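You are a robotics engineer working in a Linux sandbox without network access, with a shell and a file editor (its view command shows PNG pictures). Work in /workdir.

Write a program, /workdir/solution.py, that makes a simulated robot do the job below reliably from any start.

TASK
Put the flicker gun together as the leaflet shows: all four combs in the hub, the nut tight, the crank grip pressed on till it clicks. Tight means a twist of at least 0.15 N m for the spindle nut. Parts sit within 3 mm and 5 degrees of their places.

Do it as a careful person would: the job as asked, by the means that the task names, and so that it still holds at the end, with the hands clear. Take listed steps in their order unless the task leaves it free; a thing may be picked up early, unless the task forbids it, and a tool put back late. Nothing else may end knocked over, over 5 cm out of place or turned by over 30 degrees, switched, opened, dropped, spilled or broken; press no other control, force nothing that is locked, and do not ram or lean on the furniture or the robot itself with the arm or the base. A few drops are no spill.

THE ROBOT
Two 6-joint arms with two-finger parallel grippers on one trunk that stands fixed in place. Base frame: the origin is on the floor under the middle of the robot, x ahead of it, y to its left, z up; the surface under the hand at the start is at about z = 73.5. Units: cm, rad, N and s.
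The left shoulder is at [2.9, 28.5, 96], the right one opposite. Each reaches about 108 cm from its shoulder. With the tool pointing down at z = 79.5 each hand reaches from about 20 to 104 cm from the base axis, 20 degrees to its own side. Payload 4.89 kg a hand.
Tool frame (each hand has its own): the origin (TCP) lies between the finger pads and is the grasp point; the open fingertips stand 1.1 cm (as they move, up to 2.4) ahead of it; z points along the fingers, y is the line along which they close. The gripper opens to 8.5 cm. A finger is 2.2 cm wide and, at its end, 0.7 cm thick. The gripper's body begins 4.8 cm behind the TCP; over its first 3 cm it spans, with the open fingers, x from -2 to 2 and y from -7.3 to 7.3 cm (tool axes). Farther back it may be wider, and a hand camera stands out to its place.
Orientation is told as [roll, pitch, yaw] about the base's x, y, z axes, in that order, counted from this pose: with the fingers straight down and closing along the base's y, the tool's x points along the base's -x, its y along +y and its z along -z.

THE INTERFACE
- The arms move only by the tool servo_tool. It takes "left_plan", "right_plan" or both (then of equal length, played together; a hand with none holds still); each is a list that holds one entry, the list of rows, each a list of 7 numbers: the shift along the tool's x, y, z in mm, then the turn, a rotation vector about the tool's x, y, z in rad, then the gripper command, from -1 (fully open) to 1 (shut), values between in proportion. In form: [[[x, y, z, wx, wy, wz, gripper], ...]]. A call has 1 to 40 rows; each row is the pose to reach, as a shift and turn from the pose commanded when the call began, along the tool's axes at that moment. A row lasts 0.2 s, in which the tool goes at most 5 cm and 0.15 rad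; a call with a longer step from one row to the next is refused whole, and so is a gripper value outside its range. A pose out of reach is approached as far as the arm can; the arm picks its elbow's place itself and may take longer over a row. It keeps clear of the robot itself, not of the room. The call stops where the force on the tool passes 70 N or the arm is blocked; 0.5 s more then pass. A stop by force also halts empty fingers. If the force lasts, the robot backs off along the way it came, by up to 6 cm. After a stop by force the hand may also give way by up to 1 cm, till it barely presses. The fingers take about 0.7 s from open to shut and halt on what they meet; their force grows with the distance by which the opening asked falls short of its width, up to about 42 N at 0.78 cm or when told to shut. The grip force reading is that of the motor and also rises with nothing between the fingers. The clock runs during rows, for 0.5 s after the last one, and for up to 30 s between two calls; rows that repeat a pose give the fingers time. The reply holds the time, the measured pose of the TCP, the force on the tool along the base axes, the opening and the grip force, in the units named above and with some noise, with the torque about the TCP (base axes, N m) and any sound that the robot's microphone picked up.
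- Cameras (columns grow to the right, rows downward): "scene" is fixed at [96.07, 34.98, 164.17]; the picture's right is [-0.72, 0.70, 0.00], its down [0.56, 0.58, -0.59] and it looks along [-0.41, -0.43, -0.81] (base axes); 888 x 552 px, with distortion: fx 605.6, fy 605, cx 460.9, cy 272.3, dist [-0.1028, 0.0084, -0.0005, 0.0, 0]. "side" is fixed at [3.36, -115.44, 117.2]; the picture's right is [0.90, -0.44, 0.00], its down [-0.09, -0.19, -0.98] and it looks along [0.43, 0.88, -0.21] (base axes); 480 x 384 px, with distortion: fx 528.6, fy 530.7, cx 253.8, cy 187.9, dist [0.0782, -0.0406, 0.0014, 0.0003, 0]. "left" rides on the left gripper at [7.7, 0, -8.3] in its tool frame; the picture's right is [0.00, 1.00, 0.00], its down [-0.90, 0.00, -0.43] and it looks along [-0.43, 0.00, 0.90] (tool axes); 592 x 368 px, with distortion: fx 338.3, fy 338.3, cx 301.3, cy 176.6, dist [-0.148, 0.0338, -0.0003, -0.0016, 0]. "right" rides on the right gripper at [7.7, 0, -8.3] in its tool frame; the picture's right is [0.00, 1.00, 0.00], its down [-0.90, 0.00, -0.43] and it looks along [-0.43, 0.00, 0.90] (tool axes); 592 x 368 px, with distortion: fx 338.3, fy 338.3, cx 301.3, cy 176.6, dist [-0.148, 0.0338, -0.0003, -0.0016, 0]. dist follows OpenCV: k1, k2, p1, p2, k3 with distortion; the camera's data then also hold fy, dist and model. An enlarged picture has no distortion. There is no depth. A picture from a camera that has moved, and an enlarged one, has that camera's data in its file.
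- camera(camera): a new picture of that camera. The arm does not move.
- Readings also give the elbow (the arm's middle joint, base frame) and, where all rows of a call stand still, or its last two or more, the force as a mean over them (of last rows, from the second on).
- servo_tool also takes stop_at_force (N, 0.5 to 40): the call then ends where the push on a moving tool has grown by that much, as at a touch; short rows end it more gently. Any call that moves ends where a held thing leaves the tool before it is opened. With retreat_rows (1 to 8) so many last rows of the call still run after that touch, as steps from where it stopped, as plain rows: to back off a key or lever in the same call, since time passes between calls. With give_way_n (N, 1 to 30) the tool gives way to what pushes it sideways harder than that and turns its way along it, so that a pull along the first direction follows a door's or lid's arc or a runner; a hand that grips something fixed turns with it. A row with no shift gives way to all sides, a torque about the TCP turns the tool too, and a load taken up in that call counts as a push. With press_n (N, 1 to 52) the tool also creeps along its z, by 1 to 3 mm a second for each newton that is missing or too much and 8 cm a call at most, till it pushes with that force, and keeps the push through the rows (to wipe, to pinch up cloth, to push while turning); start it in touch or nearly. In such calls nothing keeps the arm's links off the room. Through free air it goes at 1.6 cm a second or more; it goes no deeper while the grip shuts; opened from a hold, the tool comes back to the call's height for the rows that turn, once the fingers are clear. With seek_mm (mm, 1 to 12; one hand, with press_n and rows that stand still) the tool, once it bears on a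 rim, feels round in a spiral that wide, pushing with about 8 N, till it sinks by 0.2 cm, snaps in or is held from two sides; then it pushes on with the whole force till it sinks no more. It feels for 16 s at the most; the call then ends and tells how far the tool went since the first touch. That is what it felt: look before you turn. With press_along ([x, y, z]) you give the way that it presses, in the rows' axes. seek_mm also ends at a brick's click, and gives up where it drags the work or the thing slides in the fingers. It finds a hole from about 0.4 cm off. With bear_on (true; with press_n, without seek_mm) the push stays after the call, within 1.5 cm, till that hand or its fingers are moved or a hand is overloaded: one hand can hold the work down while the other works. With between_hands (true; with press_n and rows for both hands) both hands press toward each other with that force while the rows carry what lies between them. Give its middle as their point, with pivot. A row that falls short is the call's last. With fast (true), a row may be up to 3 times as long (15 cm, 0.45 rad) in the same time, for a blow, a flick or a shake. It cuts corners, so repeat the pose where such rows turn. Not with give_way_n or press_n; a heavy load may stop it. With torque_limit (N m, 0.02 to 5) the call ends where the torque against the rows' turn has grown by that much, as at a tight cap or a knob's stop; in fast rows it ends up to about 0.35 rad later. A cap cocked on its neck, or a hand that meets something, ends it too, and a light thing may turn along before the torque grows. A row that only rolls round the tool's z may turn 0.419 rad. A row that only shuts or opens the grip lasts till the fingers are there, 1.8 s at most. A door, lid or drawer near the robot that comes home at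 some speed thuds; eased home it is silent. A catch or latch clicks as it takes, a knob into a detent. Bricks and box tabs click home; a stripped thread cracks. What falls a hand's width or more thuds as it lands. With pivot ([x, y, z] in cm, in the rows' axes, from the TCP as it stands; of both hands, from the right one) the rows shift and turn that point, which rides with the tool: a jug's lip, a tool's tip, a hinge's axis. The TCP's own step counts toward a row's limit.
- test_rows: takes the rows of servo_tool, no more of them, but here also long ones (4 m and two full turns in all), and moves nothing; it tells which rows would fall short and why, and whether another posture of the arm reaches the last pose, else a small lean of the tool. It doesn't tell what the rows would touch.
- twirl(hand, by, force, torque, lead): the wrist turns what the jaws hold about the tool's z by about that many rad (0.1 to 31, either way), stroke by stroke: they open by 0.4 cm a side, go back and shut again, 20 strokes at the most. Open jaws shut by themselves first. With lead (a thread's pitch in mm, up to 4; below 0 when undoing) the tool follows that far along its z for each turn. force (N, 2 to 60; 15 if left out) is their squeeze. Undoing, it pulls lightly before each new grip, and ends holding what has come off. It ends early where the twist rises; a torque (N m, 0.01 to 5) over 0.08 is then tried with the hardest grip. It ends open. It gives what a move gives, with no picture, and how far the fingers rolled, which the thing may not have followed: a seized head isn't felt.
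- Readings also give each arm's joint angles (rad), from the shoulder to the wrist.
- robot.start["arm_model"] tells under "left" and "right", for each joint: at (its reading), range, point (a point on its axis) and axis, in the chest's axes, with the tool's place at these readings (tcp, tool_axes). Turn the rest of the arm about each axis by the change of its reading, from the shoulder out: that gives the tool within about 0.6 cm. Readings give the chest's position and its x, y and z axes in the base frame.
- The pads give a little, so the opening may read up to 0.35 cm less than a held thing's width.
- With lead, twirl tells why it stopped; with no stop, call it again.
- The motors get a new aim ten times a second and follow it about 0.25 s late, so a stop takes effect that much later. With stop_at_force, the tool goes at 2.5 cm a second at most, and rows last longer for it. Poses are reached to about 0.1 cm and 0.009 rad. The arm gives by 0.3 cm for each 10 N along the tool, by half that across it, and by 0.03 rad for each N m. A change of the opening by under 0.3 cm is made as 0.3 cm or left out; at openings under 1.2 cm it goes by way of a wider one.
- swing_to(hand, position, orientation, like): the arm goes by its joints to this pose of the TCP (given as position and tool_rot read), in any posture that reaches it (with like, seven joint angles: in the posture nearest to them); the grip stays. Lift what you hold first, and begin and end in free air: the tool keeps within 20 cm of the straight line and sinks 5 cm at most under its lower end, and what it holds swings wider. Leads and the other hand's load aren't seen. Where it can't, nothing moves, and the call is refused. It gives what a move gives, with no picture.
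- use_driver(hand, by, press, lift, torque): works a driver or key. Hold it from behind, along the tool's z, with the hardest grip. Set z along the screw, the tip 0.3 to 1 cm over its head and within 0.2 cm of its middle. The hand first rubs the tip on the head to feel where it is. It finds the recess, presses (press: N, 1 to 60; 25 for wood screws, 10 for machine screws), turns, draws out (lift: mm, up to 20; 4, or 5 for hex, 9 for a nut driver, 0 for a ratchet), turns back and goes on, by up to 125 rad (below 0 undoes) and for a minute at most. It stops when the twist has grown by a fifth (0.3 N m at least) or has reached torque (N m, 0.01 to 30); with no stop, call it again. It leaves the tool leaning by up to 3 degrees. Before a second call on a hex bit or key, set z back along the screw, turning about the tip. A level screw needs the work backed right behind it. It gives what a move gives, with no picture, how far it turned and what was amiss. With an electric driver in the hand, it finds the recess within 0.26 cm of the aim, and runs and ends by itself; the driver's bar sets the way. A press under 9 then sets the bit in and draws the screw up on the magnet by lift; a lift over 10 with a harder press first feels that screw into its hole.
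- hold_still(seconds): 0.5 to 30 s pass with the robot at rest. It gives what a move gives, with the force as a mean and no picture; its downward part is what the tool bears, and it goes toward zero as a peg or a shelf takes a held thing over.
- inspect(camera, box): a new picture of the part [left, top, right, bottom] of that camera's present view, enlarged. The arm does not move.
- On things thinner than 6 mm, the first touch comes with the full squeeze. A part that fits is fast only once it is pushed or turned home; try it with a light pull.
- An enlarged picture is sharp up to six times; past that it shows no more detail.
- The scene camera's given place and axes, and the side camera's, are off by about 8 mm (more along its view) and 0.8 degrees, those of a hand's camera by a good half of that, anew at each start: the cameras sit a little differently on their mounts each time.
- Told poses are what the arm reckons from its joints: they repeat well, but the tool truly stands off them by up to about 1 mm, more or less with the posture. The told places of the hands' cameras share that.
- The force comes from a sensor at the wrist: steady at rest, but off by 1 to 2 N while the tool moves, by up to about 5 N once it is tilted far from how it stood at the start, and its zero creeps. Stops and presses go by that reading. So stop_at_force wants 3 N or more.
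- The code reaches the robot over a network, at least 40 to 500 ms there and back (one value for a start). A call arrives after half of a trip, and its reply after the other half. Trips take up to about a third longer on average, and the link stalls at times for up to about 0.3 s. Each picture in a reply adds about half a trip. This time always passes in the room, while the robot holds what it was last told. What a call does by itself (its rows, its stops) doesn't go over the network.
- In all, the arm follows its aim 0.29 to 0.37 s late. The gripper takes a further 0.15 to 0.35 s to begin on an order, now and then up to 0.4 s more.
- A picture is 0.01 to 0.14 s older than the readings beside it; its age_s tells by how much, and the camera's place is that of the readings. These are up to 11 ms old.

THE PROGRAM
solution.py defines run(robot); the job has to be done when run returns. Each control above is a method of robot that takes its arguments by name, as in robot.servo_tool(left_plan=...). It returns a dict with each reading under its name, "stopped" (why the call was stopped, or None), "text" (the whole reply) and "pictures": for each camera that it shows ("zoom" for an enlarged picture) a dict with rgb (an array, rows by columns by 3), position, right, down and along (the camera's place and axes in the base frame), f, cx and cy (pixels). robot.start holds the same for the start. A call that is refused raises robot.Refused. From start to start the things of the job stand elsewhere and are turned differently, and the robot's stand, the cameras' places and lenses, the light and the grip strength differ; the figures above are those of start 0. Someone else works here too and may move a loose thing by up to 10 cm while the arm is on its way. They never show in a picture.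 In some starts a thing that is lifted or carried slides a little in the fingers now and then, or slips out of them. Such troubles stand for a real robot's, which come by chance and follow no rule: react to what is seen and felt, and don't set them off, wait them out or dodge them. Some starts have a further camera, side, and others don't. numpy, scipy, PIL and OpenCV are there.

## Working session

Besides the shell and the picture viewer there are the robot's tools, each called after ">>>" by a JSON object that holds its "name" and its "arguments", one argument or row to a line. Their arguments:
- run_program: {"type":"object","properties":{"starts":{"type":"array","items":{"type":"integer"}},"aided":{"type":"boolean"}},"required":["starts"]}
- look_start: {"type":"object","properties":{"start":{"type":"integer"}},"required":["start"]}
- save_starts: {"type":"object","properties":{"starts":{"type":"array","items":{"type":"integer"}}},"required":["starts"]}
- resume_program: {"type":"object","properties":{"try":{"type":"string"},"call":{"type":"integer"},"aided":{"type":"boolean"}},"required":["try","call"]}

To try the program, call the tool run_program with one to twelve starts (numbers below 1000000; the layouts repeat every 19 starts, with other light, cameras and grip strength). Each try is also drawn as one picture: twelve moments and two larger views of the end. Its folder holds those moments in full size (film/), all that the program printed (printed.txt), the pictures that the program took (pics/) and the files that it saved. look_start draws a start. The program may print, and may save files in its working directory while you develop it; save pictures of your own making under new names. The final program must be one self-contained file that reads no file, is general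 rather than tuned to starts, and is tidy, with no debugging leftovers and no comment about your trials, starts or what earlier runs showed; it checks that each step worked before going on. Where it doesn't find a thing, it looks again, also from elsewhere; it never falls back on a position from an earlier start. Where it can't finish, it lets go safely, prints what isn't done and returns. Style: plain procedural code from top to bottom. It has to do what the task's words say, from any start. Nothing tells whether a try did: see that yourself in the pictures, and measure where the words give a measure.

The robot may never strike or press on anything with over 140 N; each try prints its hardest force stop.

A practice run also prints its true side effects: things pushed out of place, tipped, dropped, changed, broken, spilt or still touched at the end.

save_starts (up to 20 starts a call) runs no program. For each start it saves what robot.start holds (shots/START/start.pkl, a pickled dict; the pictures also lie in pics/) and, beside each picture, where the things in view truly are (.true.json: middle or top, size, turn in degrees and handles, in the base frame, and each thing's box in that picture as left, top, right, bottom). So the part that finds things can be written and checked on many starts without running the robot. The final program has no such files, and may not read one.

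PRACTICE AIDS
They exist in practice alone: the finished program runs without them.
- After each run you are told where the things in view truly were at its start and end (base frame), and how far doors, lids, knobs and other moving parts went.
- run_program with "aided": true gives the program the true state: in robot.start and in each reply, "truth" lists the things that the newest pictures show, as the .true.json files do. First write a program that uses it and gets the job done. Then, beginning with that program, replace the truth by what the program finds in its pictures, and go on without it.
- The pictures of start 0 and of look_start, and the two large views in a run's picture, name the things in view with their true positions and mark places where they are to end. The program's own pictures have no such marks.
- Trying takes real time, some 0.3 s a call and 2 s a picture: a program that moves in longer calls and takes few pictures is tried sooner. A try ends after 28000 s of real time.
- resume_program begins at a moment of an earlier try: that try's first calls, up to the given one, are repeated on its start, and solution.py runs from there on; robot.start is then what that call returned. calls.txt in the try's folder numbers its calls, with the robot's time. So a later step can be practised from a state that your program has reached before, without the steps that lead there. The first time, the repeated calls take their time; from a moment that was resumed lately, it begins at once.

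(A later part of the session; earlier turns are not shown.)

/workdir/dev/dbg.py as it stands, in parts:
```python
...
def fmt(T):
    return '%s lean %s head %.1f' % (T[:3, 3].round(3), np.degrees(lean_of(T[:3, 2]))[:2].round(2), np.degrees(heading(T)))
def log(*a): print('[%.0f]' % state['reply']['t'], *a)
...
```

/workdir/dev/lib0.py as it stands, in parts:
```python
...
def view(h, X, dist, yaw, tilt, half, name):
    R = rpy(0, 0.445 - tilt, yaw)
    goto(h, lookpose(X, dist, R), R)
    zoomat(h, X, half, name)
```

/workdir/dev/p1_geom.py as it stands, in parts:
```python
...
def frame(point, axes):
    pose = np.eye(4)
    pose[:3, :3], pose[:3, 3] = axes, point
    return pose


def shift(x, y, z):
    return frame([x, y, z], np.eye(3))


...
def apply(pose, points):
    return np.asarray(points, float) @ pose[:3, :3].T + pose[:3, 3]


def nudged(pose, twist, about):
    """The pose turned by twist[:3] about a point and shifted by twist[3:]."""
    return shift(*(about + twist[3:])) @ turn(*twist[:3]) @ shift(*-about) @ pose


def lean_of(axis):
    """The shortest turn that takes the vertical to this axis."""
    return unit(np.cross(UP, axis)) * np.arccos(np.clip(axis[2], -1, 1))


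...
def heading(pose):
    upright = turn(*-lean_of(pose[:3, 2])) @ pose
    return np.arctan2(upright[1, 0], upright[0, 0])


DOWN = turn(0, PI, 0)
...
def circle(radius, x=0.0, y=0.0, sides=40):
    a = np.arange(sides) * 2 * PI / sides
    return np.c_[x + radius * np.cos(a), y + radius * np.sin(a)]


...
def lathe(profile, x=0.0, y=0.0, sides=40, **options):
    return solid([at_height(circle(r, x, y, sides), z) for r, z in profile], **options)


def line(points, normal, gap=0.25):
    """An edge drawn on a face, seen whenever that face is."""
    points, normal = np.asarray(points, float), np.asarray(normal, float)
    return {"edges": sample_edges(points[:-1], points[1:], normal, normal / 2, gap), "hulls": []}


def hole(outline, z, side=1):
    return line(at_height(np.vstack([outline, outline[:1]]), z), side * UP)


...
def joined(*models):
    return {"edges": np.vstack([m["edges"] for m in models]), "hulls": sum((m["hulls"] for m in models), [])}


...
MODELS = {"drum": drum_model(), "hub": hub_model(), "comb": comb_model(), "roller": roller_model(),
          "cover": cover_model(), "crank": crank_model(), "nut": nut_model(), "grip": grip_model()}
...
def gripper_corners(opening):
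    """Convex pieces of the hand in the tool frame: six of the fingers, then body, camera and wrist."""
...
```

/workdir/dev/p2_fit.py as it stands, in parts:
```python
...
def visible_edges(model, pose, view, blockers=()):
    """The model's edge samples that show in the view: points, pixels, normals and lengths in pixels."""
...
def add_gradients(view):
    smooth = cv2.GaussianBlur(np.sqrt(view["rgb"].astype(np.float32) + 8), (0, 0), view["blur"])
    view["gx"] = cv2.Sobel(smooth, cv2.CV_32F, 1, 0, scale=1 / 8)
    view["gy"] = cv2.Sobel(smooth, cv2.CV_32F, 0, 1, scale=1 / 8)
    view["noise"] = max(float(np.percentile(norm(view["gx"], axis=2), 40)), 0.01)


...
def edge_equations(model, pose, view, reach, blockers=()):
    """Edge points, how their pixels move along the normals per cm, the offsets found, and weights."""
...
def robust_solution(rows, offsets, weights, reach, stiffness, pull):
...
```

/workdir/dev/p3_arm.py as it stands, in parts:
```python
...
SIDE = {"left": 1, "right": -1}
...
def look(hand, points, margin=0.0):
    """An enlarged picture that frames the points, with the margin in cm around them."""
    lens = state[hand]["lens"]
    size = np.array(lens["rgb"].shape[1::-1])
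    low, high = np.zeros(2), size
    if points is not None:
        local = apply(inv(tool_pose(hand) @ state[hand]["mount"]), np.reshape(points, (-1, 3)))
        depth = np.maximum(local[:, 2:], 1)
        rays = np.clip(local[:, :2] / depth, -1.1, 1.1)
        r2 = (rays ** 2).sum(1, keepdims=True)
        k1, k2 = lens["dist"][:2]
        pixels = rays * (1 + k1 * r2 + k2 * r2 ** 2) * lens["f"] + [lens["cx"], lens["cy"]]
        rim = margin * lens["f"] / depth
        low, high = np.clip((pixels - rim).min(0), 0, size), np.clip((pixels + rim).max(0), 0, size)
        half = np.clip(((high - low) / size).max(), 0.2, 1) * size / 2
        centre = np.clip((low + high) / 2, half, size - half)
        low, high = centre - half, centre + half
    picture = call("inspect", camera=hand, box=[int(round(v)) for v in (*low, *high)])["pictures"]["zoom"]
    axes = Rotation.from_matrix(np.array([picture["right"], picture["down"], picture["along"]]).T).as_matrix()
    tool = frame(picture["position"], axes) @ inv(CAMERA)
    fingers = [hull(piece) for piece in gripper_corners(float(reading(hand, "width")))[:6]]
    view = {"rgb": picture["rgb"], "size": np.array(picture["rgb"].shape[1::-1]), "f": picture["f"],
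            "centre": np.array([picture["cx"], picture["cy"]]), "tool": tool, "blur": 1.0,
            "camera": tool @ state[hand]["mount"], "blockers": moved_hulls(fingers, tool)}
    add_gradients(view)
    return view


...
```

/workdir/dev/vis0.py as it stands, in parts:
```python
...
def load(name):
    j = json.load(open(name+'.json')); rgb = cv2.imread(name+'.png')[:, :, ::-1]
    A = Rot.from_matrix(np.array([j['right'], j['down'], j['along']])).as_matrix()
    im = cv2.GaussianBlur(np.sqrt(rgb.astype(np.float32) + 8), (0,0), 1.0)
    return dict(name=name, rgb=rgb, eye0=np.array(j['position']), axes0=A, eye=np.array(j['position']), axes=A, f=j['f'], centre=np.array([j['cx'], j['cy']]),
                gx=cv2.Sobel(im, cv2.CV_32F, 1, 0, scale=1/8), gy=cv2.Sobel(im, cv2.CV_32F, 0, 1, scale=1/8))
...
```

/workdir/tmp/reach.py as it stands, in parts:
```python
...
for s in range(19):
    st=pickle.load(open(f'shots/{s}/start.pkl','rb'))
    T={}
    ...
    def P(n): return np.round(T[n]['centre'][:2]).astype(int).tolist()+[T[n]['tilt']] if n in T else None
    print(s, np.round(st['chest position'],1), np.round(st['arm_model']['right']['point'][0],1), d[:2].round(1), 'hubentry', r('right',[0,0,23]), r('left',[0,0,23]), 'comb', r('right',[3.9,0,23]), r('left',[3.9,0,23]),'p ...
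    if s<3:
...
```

View /workdir/tmp/m.png

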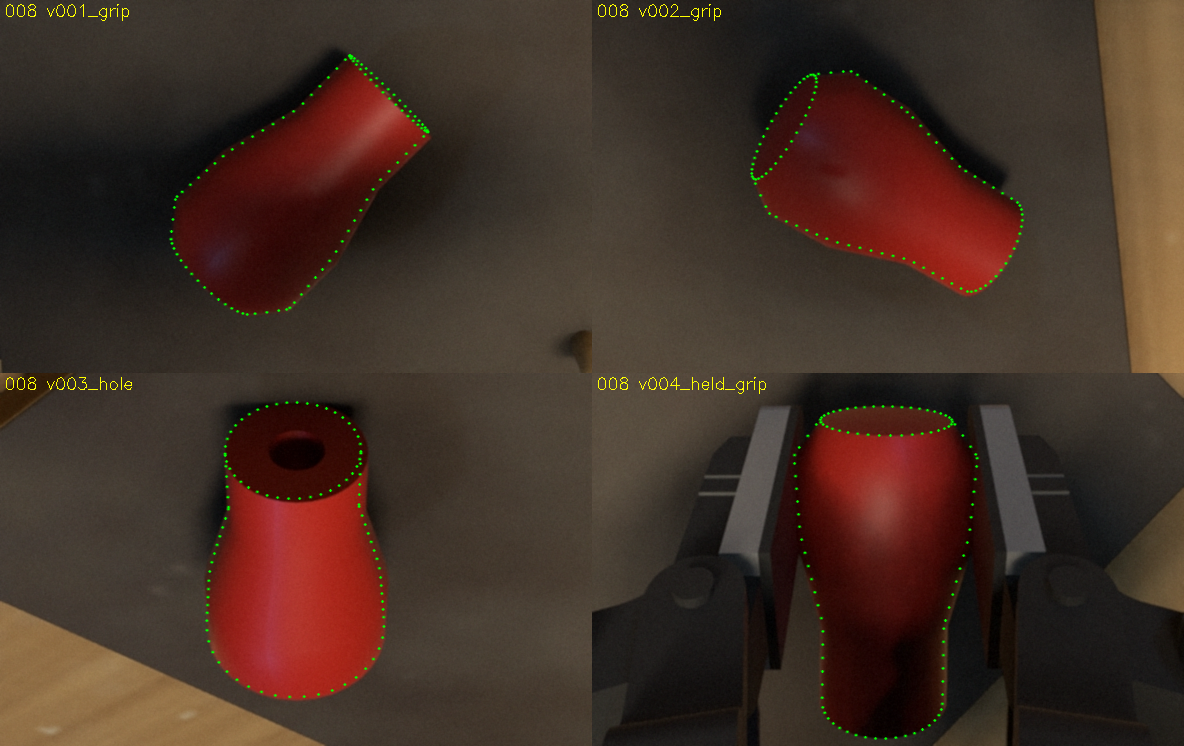

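```bash
cd /workdir; ls runs/007_start1/*.pkl | xargs -n1 basename | tr '\n' ' '; ls runs/004_start17 | tr '\n' ' ' | cut -c1-900; echo; cat > dev/off.py <<'E'
import pickle, glob, json, sys, os, time
for _f in sorted(glob.glob('/workdir/dev/p[0-9]_*.py')): exec(open(_f).read())
def loadv(f):
    v, items = pickle.load(open(f,'rb')); add_gradients(v); return v, items
def drawn(view, *items, s=1):
    im = cv2.resize(np.ascontiguousarray(view['rgb'][:, :, ::-1]), None, fx=s, fy=s, interpolation=cv2.INTER_CUBIC)
    for model, pose in items:
        for u, v in (visible_edges(MODELS[model] if isinstance(model, str) else model, pose, view)[1]+0.5)*s-0.5:
            cv2.circle(im, (int(u*16), int(v*16)), 12, (0, 255, 0), -1, cv2.LINE_AA, 4)
    return im
def fmt(T): return '%s lean %s head %.1f' % (T[:3, 3].round(3), np.degrees(lean_of(T[:3, 2]))[:2].round(2), np.degrees(heading(T)))
def mosaic(ims, cols, out='/workdir/tmp/m.png'):
    H=max(i.shape[0] for i in ims); W=max(i.shape[1] for i in ims)
    ims=[cv2.copyMakeBorder(i,0,H-i.shape[0],0,W-i.shape[1],0) for i in ims]
    while len(ims)%cols: ims.append(ims[0]*0)
    cv2.imwrite(out,np.vstack([np.hstack(ims[i:i+cols]) for i in range(0,len(ims),cols)]))
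def shapefit(make, p, groups, reaches=(10,8,6,4,3,3), prior=0.3):
    "groups: list of [pose, views]"
    from scipy.optimize import least_squares
    from scipy.spatial import cKDTree
    p=np.array(p,float); p0=p.copy()
    for reach in reaches:
        m=make(p); R=[];O=[];W=[]; n=len(p)+6*len(groups)
        for gi,(pose,views) in enumerate(groups):
            for v in views:
                pts,sl,off,w=edge_equations(m,pose,v,reach)
                idx=cKDTree(apply(pose,m['edges'][:,:3])).query(pts)[1]
                rows=np.zeros((len(pts),n)); rows[:,len(p)+6*gi:len(p)+6*gi+6]=np.c_[np.cross(pts-pose[:3,3],sl),sl]
                for k in range(len(p)):
                    q=p.copy(); q[k]+=1e-6; e=make(q)['edges']
                    if len(e)!=len(m['edges']): q[k]-=2e-6; e=2*m['edges']-make(q)['edges']
                    rows[:,k]=(((e[idx,:3]-m['edges'][idx,:3])@pose[:3,:3].T)*sl).sum(1)/1e-6
                R.append(rows);O.append(off);W.append(w)
        st=np.r_[1/np.broadcast_to(prior,p.shape)**2, np.ones(6*len(groups))]
        step=robust_solution(np.vstack(R),np.concatenate(O),np.concatenate(W),reach,st,np.r_[p0-p,np.zeros(6*len(groups))])
        p+=step[:len(p)]
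        for gi,g in enumerate(groups): g[0]=nudged(g[0],step[len(p)+6*gi:len(p)+6*gi+6],g[0][:3,3])
    return p
E
cat > tmp/g.py <<'E'
exec(open('/workdir/dev/off.py').read())
for t in json.load(open('shots/4/pics/000_scene.true.json')): print(t)
vs=[loadv(f) for f in sorted(glob.glob('runs/008_start1/v00*.pkl'))]
def make(p): return joined(lathe([(p[0],0),(p[1],p[2])],top=False), lathe([(p[1],p[2]),(p[3],p[4]),(p[5],p[6]),(p[7],p[8])],foot=False), hole(circle(p[9]),0,-1))
groups=[[vs[0][1][0][1],[v for v,_ in vs[:3]]],[vs[3][1][0][1],[vs[3][0]]]]
p=shapefit(make,[1.09,1.09,1.4,1.5,3.0,1.6,4.3,1.15,5.0,0.42],groups); print(p.round(3), fmt(groups[0][0]))
ims=[drawn(v,(make(p),g[0])) for g in groups for v in g[1]]
for f in sorted(glob.glob('runs/007_start1/*nut*.pkl'))+sorted(glob.glob('runs/007_start1/*end*.pkl')):
    v,it=loadv(f); ims.append(drawn(v,*it))
mosaic(ims,2)
E
python3 tmp/g.py
```

```text
v001_cover.pkl v002_held_cover.pkl v003_crank.pkl v004_held_crank.pkl v005_drum.pkl v006_nutside.pkl v007_nut.pkl v008_held_nut.pkl v009_tw.pkl v010_tw.pkl v011_tw.pkl v012_tw.pkl v013_end.pkl calls.txt comb_o1.json comb_o1.png comb_o2.json comb_o2.png comb_o3.json comb_o3.png comb_top.json comb_top.png cover_o.json cover_o.png cover_top.json cover_top.png crank_o.json crank_o.png crank_top.json crank_top.png drum_o.json drum_o.png drum_top.json drum_top.png film film.png grip_o1.json grip_o1.png grip_o2.json grip_o2.png grip_top.json grip_top.png handle.json handle.png hub_obl.json hub_obl.png hub_top.json hub_top.png nut_o.json nut_o.png nut_top.json nut_top.png pics printed.txt roller_top.json roller_top.png solution.py spindle.json spindle.png spindle_top.json spindle_top.png 

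time_s
things
[1.094 1.116 1.413 1.548 3.002 1.556 4.305 1.089 4.891 0.433] [ 49.786 -40.572  75.489] lean [58.5  57.88] head -52.6
```

View /workdir/tmp/m.png

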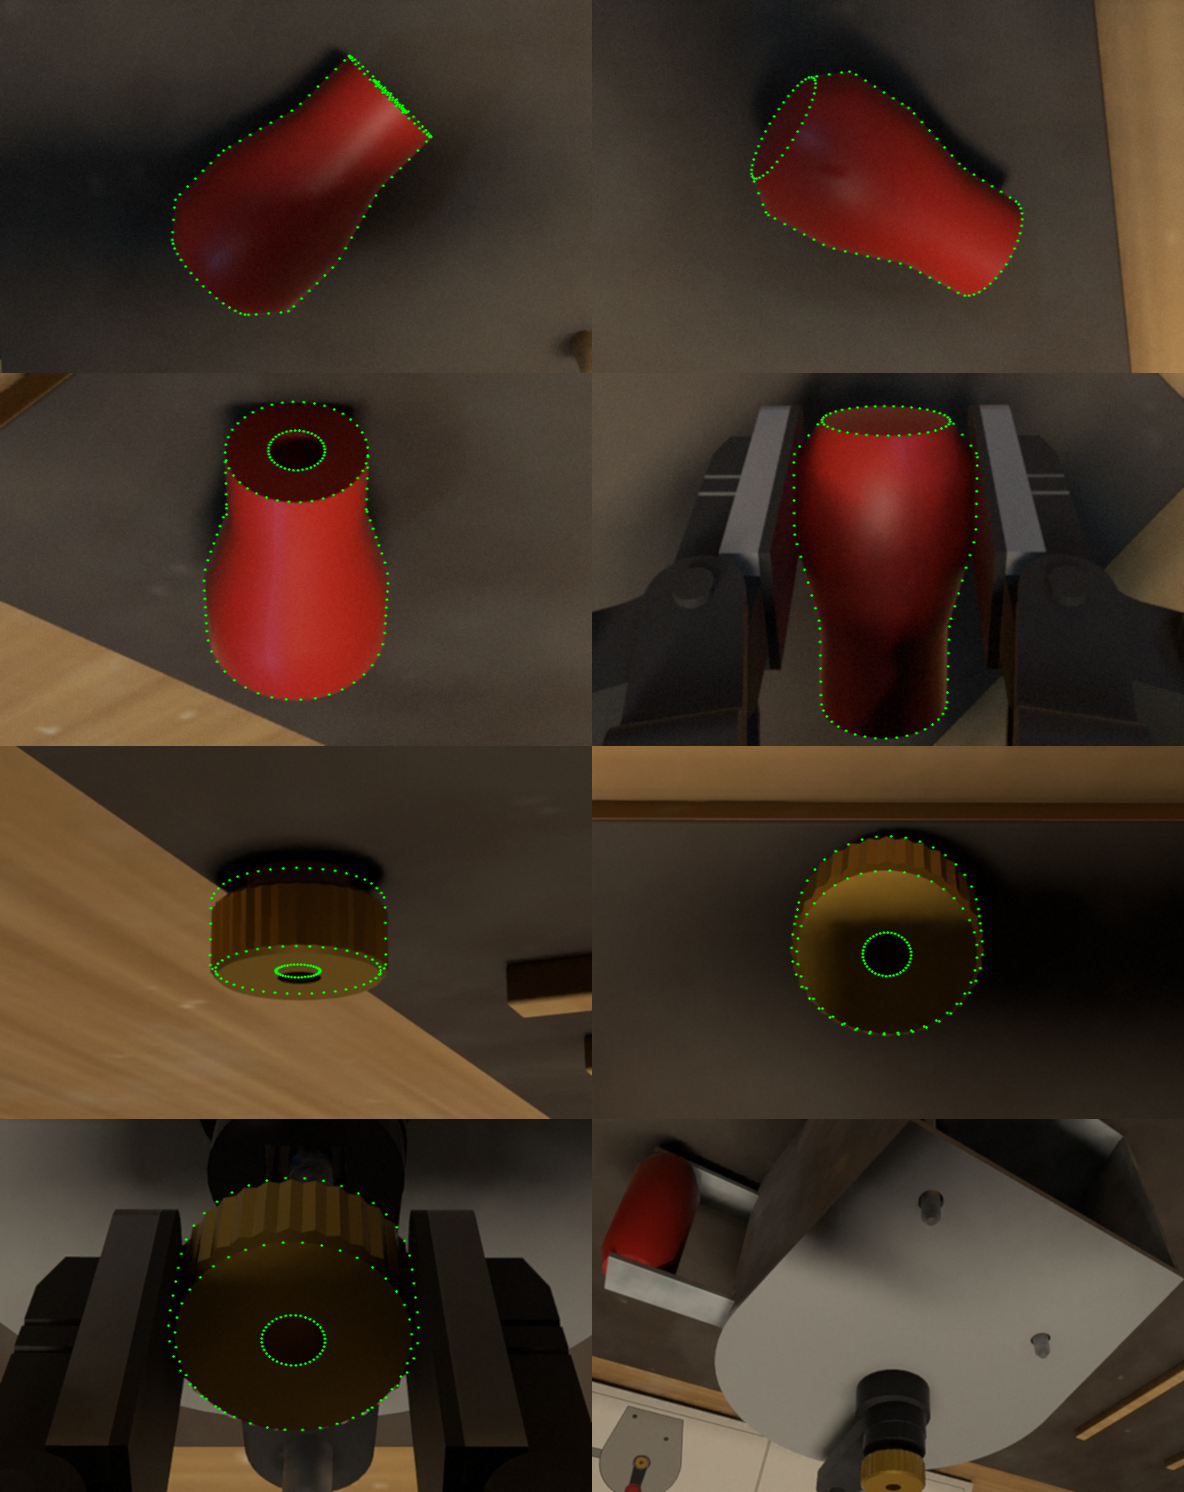

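```bash
cd /workdir; cat > tmp/g.py <<'E'
exec(open('/workdir/dev/off.py').read())
for t in json.load(open('shots/4/pics/000_scene.true.json'))['things']: print({k:v for k,v in t.items() if k!='box'})
vs=[loadv(f) for f in sorted(glob.glob('runs/007_start1/*nut*.pkl'))]
def make(p): return joined(lathe([(p[0],p[1]),(p[0],1.57),(p[2],1.6)]), lathe([(p[3],0),(p[3],p[1])],top=False), hole(circle(p[4]),1.6))
groups=[[shift(0,0,0.08)@vs[1][1][0][1],[v for v,_ in vs[:2]]],[vs[2][1][0][1],[vs[2][0]]]]
p=shapefit(make,[1.31,0.55,1.25,0.9,0.335],groups); print(p.round(3), fmt(groups[0][0]))
ims=[drawn(v,(make(p),g[0])) for g in groups for v in g[1]]
a=vs[0][0]['rgb'][80:280,150:450,::-1]; ims.append(cv2.resize((255*(a/255.)**0.45).astype(np.uint8),None,fx=1.86,fy=1.86,interpolation=cv2.INTER_CUBIC))
def ortho(s,h,z):
    st=pickle.load(open(f'shots/{s}/start.pkl','rb')); P=st['pictures'][h]
    T={t['name']:t for c in ('scene','left','right') for t in json.load(open(f'shots/{s}/pics/000_{c}.true.json'))['things']}
    b=np.array(T['flicker gun work board']['centre'])
    X,Y=np.meshgrid(np.arange(-20,20,1/12.),np.arange(-47,47,1/12.),indexing='ij')
    pts=np.stack([X+b[0],Y+b[1],np.full(X.shape,z)],-1)-P['position']
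    l=pts@np.array([P['right'],P['down'],P['along']]).T; r=l[...,:2]/l[...,2:]; r2=(r**2).sum(-1,keepdims=True)
    u=(r*(1+P['dist'][0]*r2+P['dist'][1]*r2**2)*P['f']+[P['cx'],P['cy']]).astype(np.float32)
    return cv2.remap(P['rgb'],u[...,0],u[...,1],cv2.INTER_CUBIC)[:,:,::-1]
O=[]
for s in (9,13):
    o=np.hstack([ortho(s,'right',76.4)[:,:564],ortho(s,'left',75.2)[:,564:]]).copy()
    for k in range(-45,46,5):
        cv2.line(o,((k+47)*12,0),((k+47)*12,479),(0,90,0),1); cv2.putText(o,str(k),((k+47)*12,12),0,0.4,(0,255,255))
    for k in range(-15,20,5):
        cv2.line(o,(0,(k+20)*12),(1127,(k+20)*12),(0,90,0),1); cv2.putText(o,str(k),(0,(k+20)*12),0,0.4,(0,255,255))
    O.append(o)
mosaic(ims,2); mosaic([cv2.imread('tmp/m.png')]+O,1,'tmp/m2.png')
cv2.imwrite('tmp/m2.png',np.vstack(O))
E
python3 tmp/g.py
```

```text
{'name': 'slotted hub', 'centre': [70.4, -7.6, 78.6], 'size': [4.9, 4.9, 8.4], 'yaw': 173.0, 'tilt': 0, 'foot_top_z': [74.4, 82.8]}
{'name': 'spring comb', 'centre': [82.0, -11.8, 78.5], 'size': [5.3, 0.8, 8.4], 'yaw': -90.0, 'tilt': 2, 'foot_top_z': [74.2, 82.8]}
{'name': 'spring comb', 'centre': [82.0, -23.8, 78.5], 'size': [5.3, 0.8, 8.4], 'yaw': -90.0, 'tilt': 2, 'foot_top_z': [74.2, 82.8]}
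{'name': 'spring comb', 'centre': [89.5, -11.8, 78.5], 'size': [5.3, 0.8, 8.4], 'yaw': -90.0, 'tilt': 2, 'foot_top_z': [74.2, 82.8]}
{'name': 'spring comb', 'centre': [89.5, -23.8, 78.5], 'size': [5.3, 0.8, 8.4], 'yaw': -90.0, 'tilt': 2, 'foot_top_z': [74.2, 82.8]}
{'name': 'flick roller', 'centre': [71.0, -21.0, 78.6], 'size': [1.8, 1.8, 8.4], 'yaw': -90.0, 'tilt': 0, 'foot_top_z': [74.4, 82.8]}
{'name': 'side cover', 'centre': [85.5, 36.2, 76.0], 'size': [15.6, 18.8, 1.7], 'yaw': -76.0, 'tilt': 0, 'foot_top_z': [75.2, 76.9]}
{'name': 'crank', 'centre': [66.5, 35.5, 76.2], 'size': [8.5, 2.6, 2.2], 'yaw': 31.0, 'tilt': 14, 'foot_top_z': [74.3, 78.1]}
{'name': 'spindle nut', 'centre': [72.2, 23.8, 75.2], 'size': [2.7, 2.7, 1.6], 'yaw': -90.0, 'tilt': 0, 'foot_top_z': [74.4, 76.0]}
{'name': 'crank grip', 'centre': [67.7, -26.6, 75.8], 'size': [3.1, 3.0, 4.9], 'yaw': -43.0, 'tilt': 82, 'foot_top_z': [74.0, 77.7]}
{'name': 'gun drum', 'centre': [78.9, 8.4, 81.1], 'size': [20.8, 18.8, 13.5], 'yaw': -90.0, 'tilt': 0, 'foot_top_z': [74.4, 87.9]}
{'name': 'flicker gun work board', 'centre': [80.0, 11.0, 74.9], 'size': [90.0, 36.0, 2.9], 'yaw': -90.0, 'tilt': 0, 'foot_top_z': [73.5, 76.4]}
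[1.336 0.547 1.287 0.803 0.333] [48.377 32.918 74.476] lean [ 0.56 -0.3 ] head 2.5
```

View /workdir/tmp/m.png

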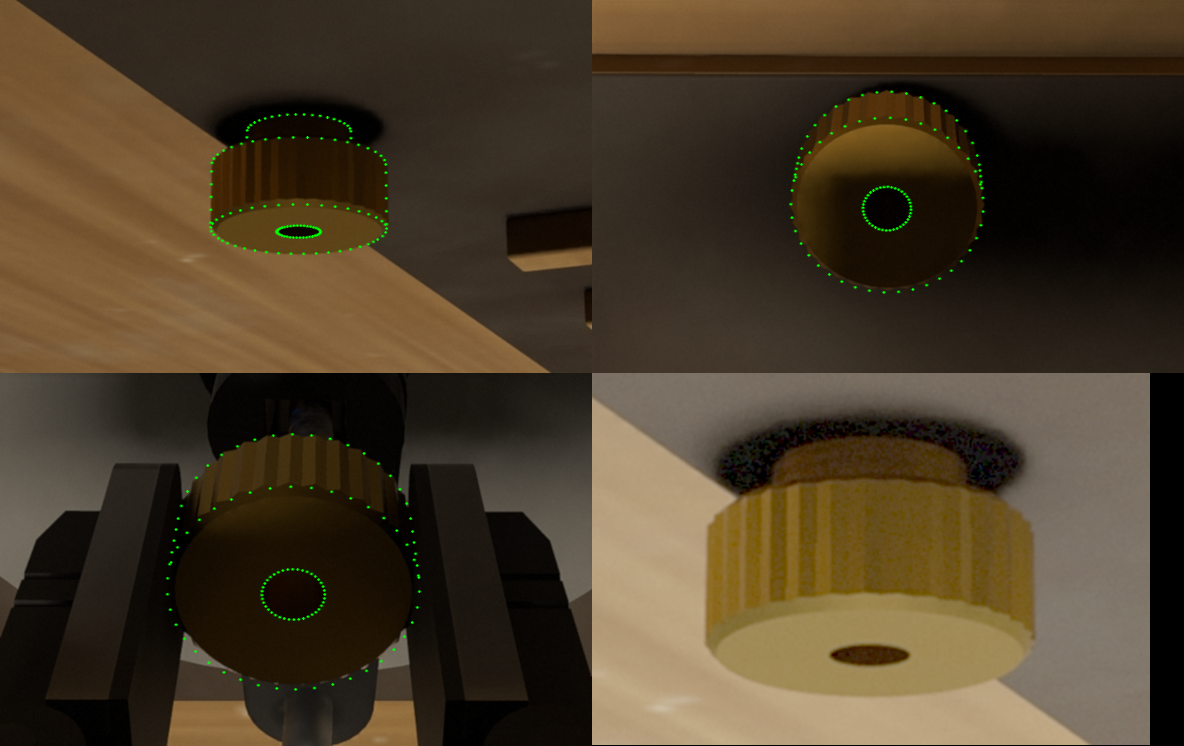

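View /workdir/tmp/m2.png

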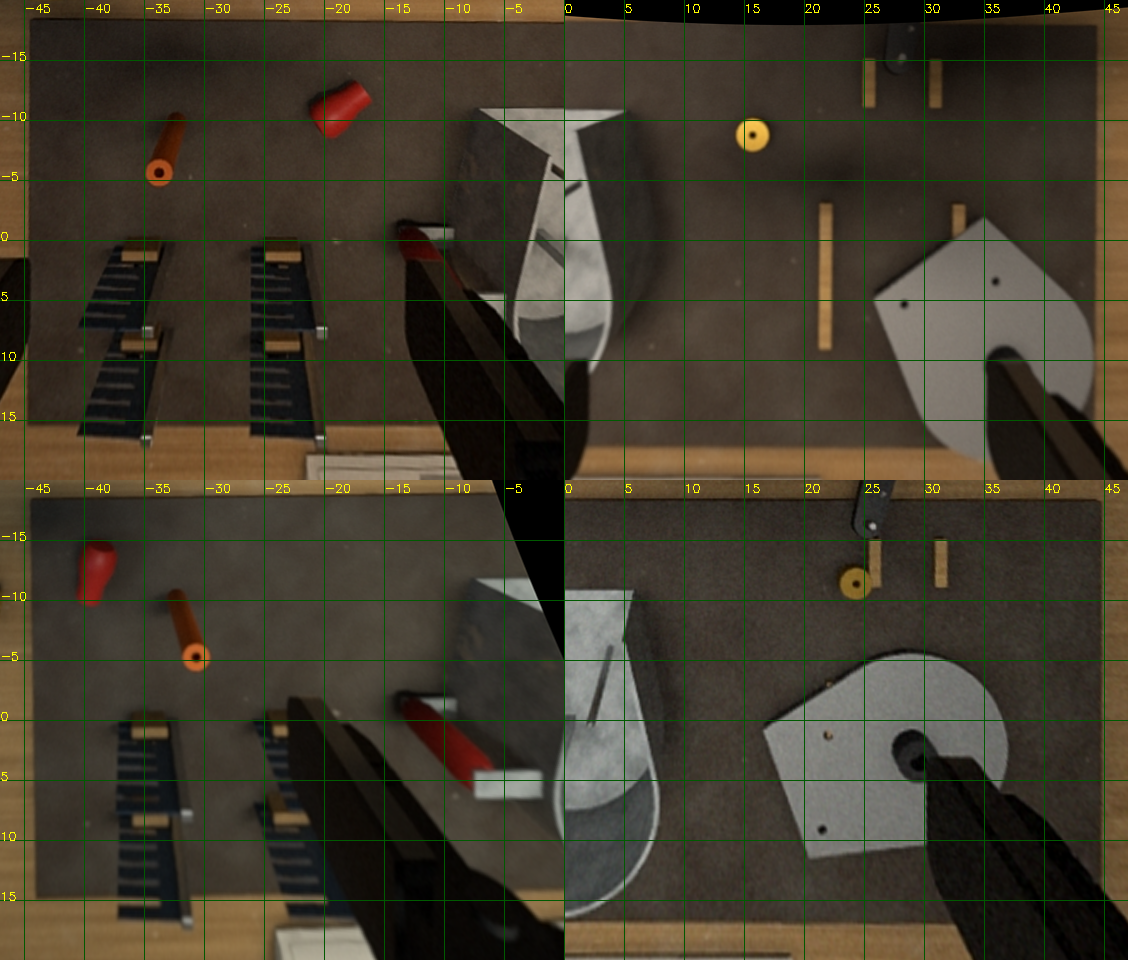

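```bash
cd /workdir; cat > tmp/g.py <<'E'
exec(open('/workdir/dev/off.py').read())
ims=[]
for s in (0,4,9,13,17,3,5,6,7,8):
    st=pickle.load(open(f'shots/{s}/start.pkl','rb'))
    for cam in ('scene','side'):
        if cam not in st['pictures']: continue
        P=st['pictures'][cam]
        for h in SIDE:
            tool=frame(st[h+'_position'],Rotation.from_euler('xyz',st[h+'_tool_rot']).as_matrix())@DOWN
            def pr(p):
                l=(apply(tool,p)-P['position'])@np.array([P['right'],P['down'],P['along']]).T; r=l[:,:2]/l[:,2:]; r2=(r**2).sum(-1,keepdims=True)
                return r*(1+P['dist'][0]*r2+P['dist'][1]*r2**2)*P['f']+[P['cx'],P['cy']]
            c=pr([[2,0,-10]])[0].astype(int); H,W=P['rgb'].shape[:2]; R=int(19*P['f']/norm(tool[:3,3]+[0,0,10]-P['position']))
            if not(R<c[0]<W-R and R<c[1]<H-R): continue
            k=390/(2*R); im=cv2.resize((255*(P['rgb'][c[1]-R:c[1]+R,c[0]-R:c[0]+R,::-1]/255.)**0.55).astype(np.uint8),(390,390),interpolation=cv2.INTER_CUBIC)
            for piece in gripper_corners(8.5)[6:]:
                cv2.polylines(im,[cv2.convexHull(((pr(piece)-c+R)*k).astype(np.int32))],True,(0,255,0),1)
            ims.append(im)
print(len(ims)); mosaic(ims[:9],3)
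E
python3 tmp/g.py
```

```text
8
```

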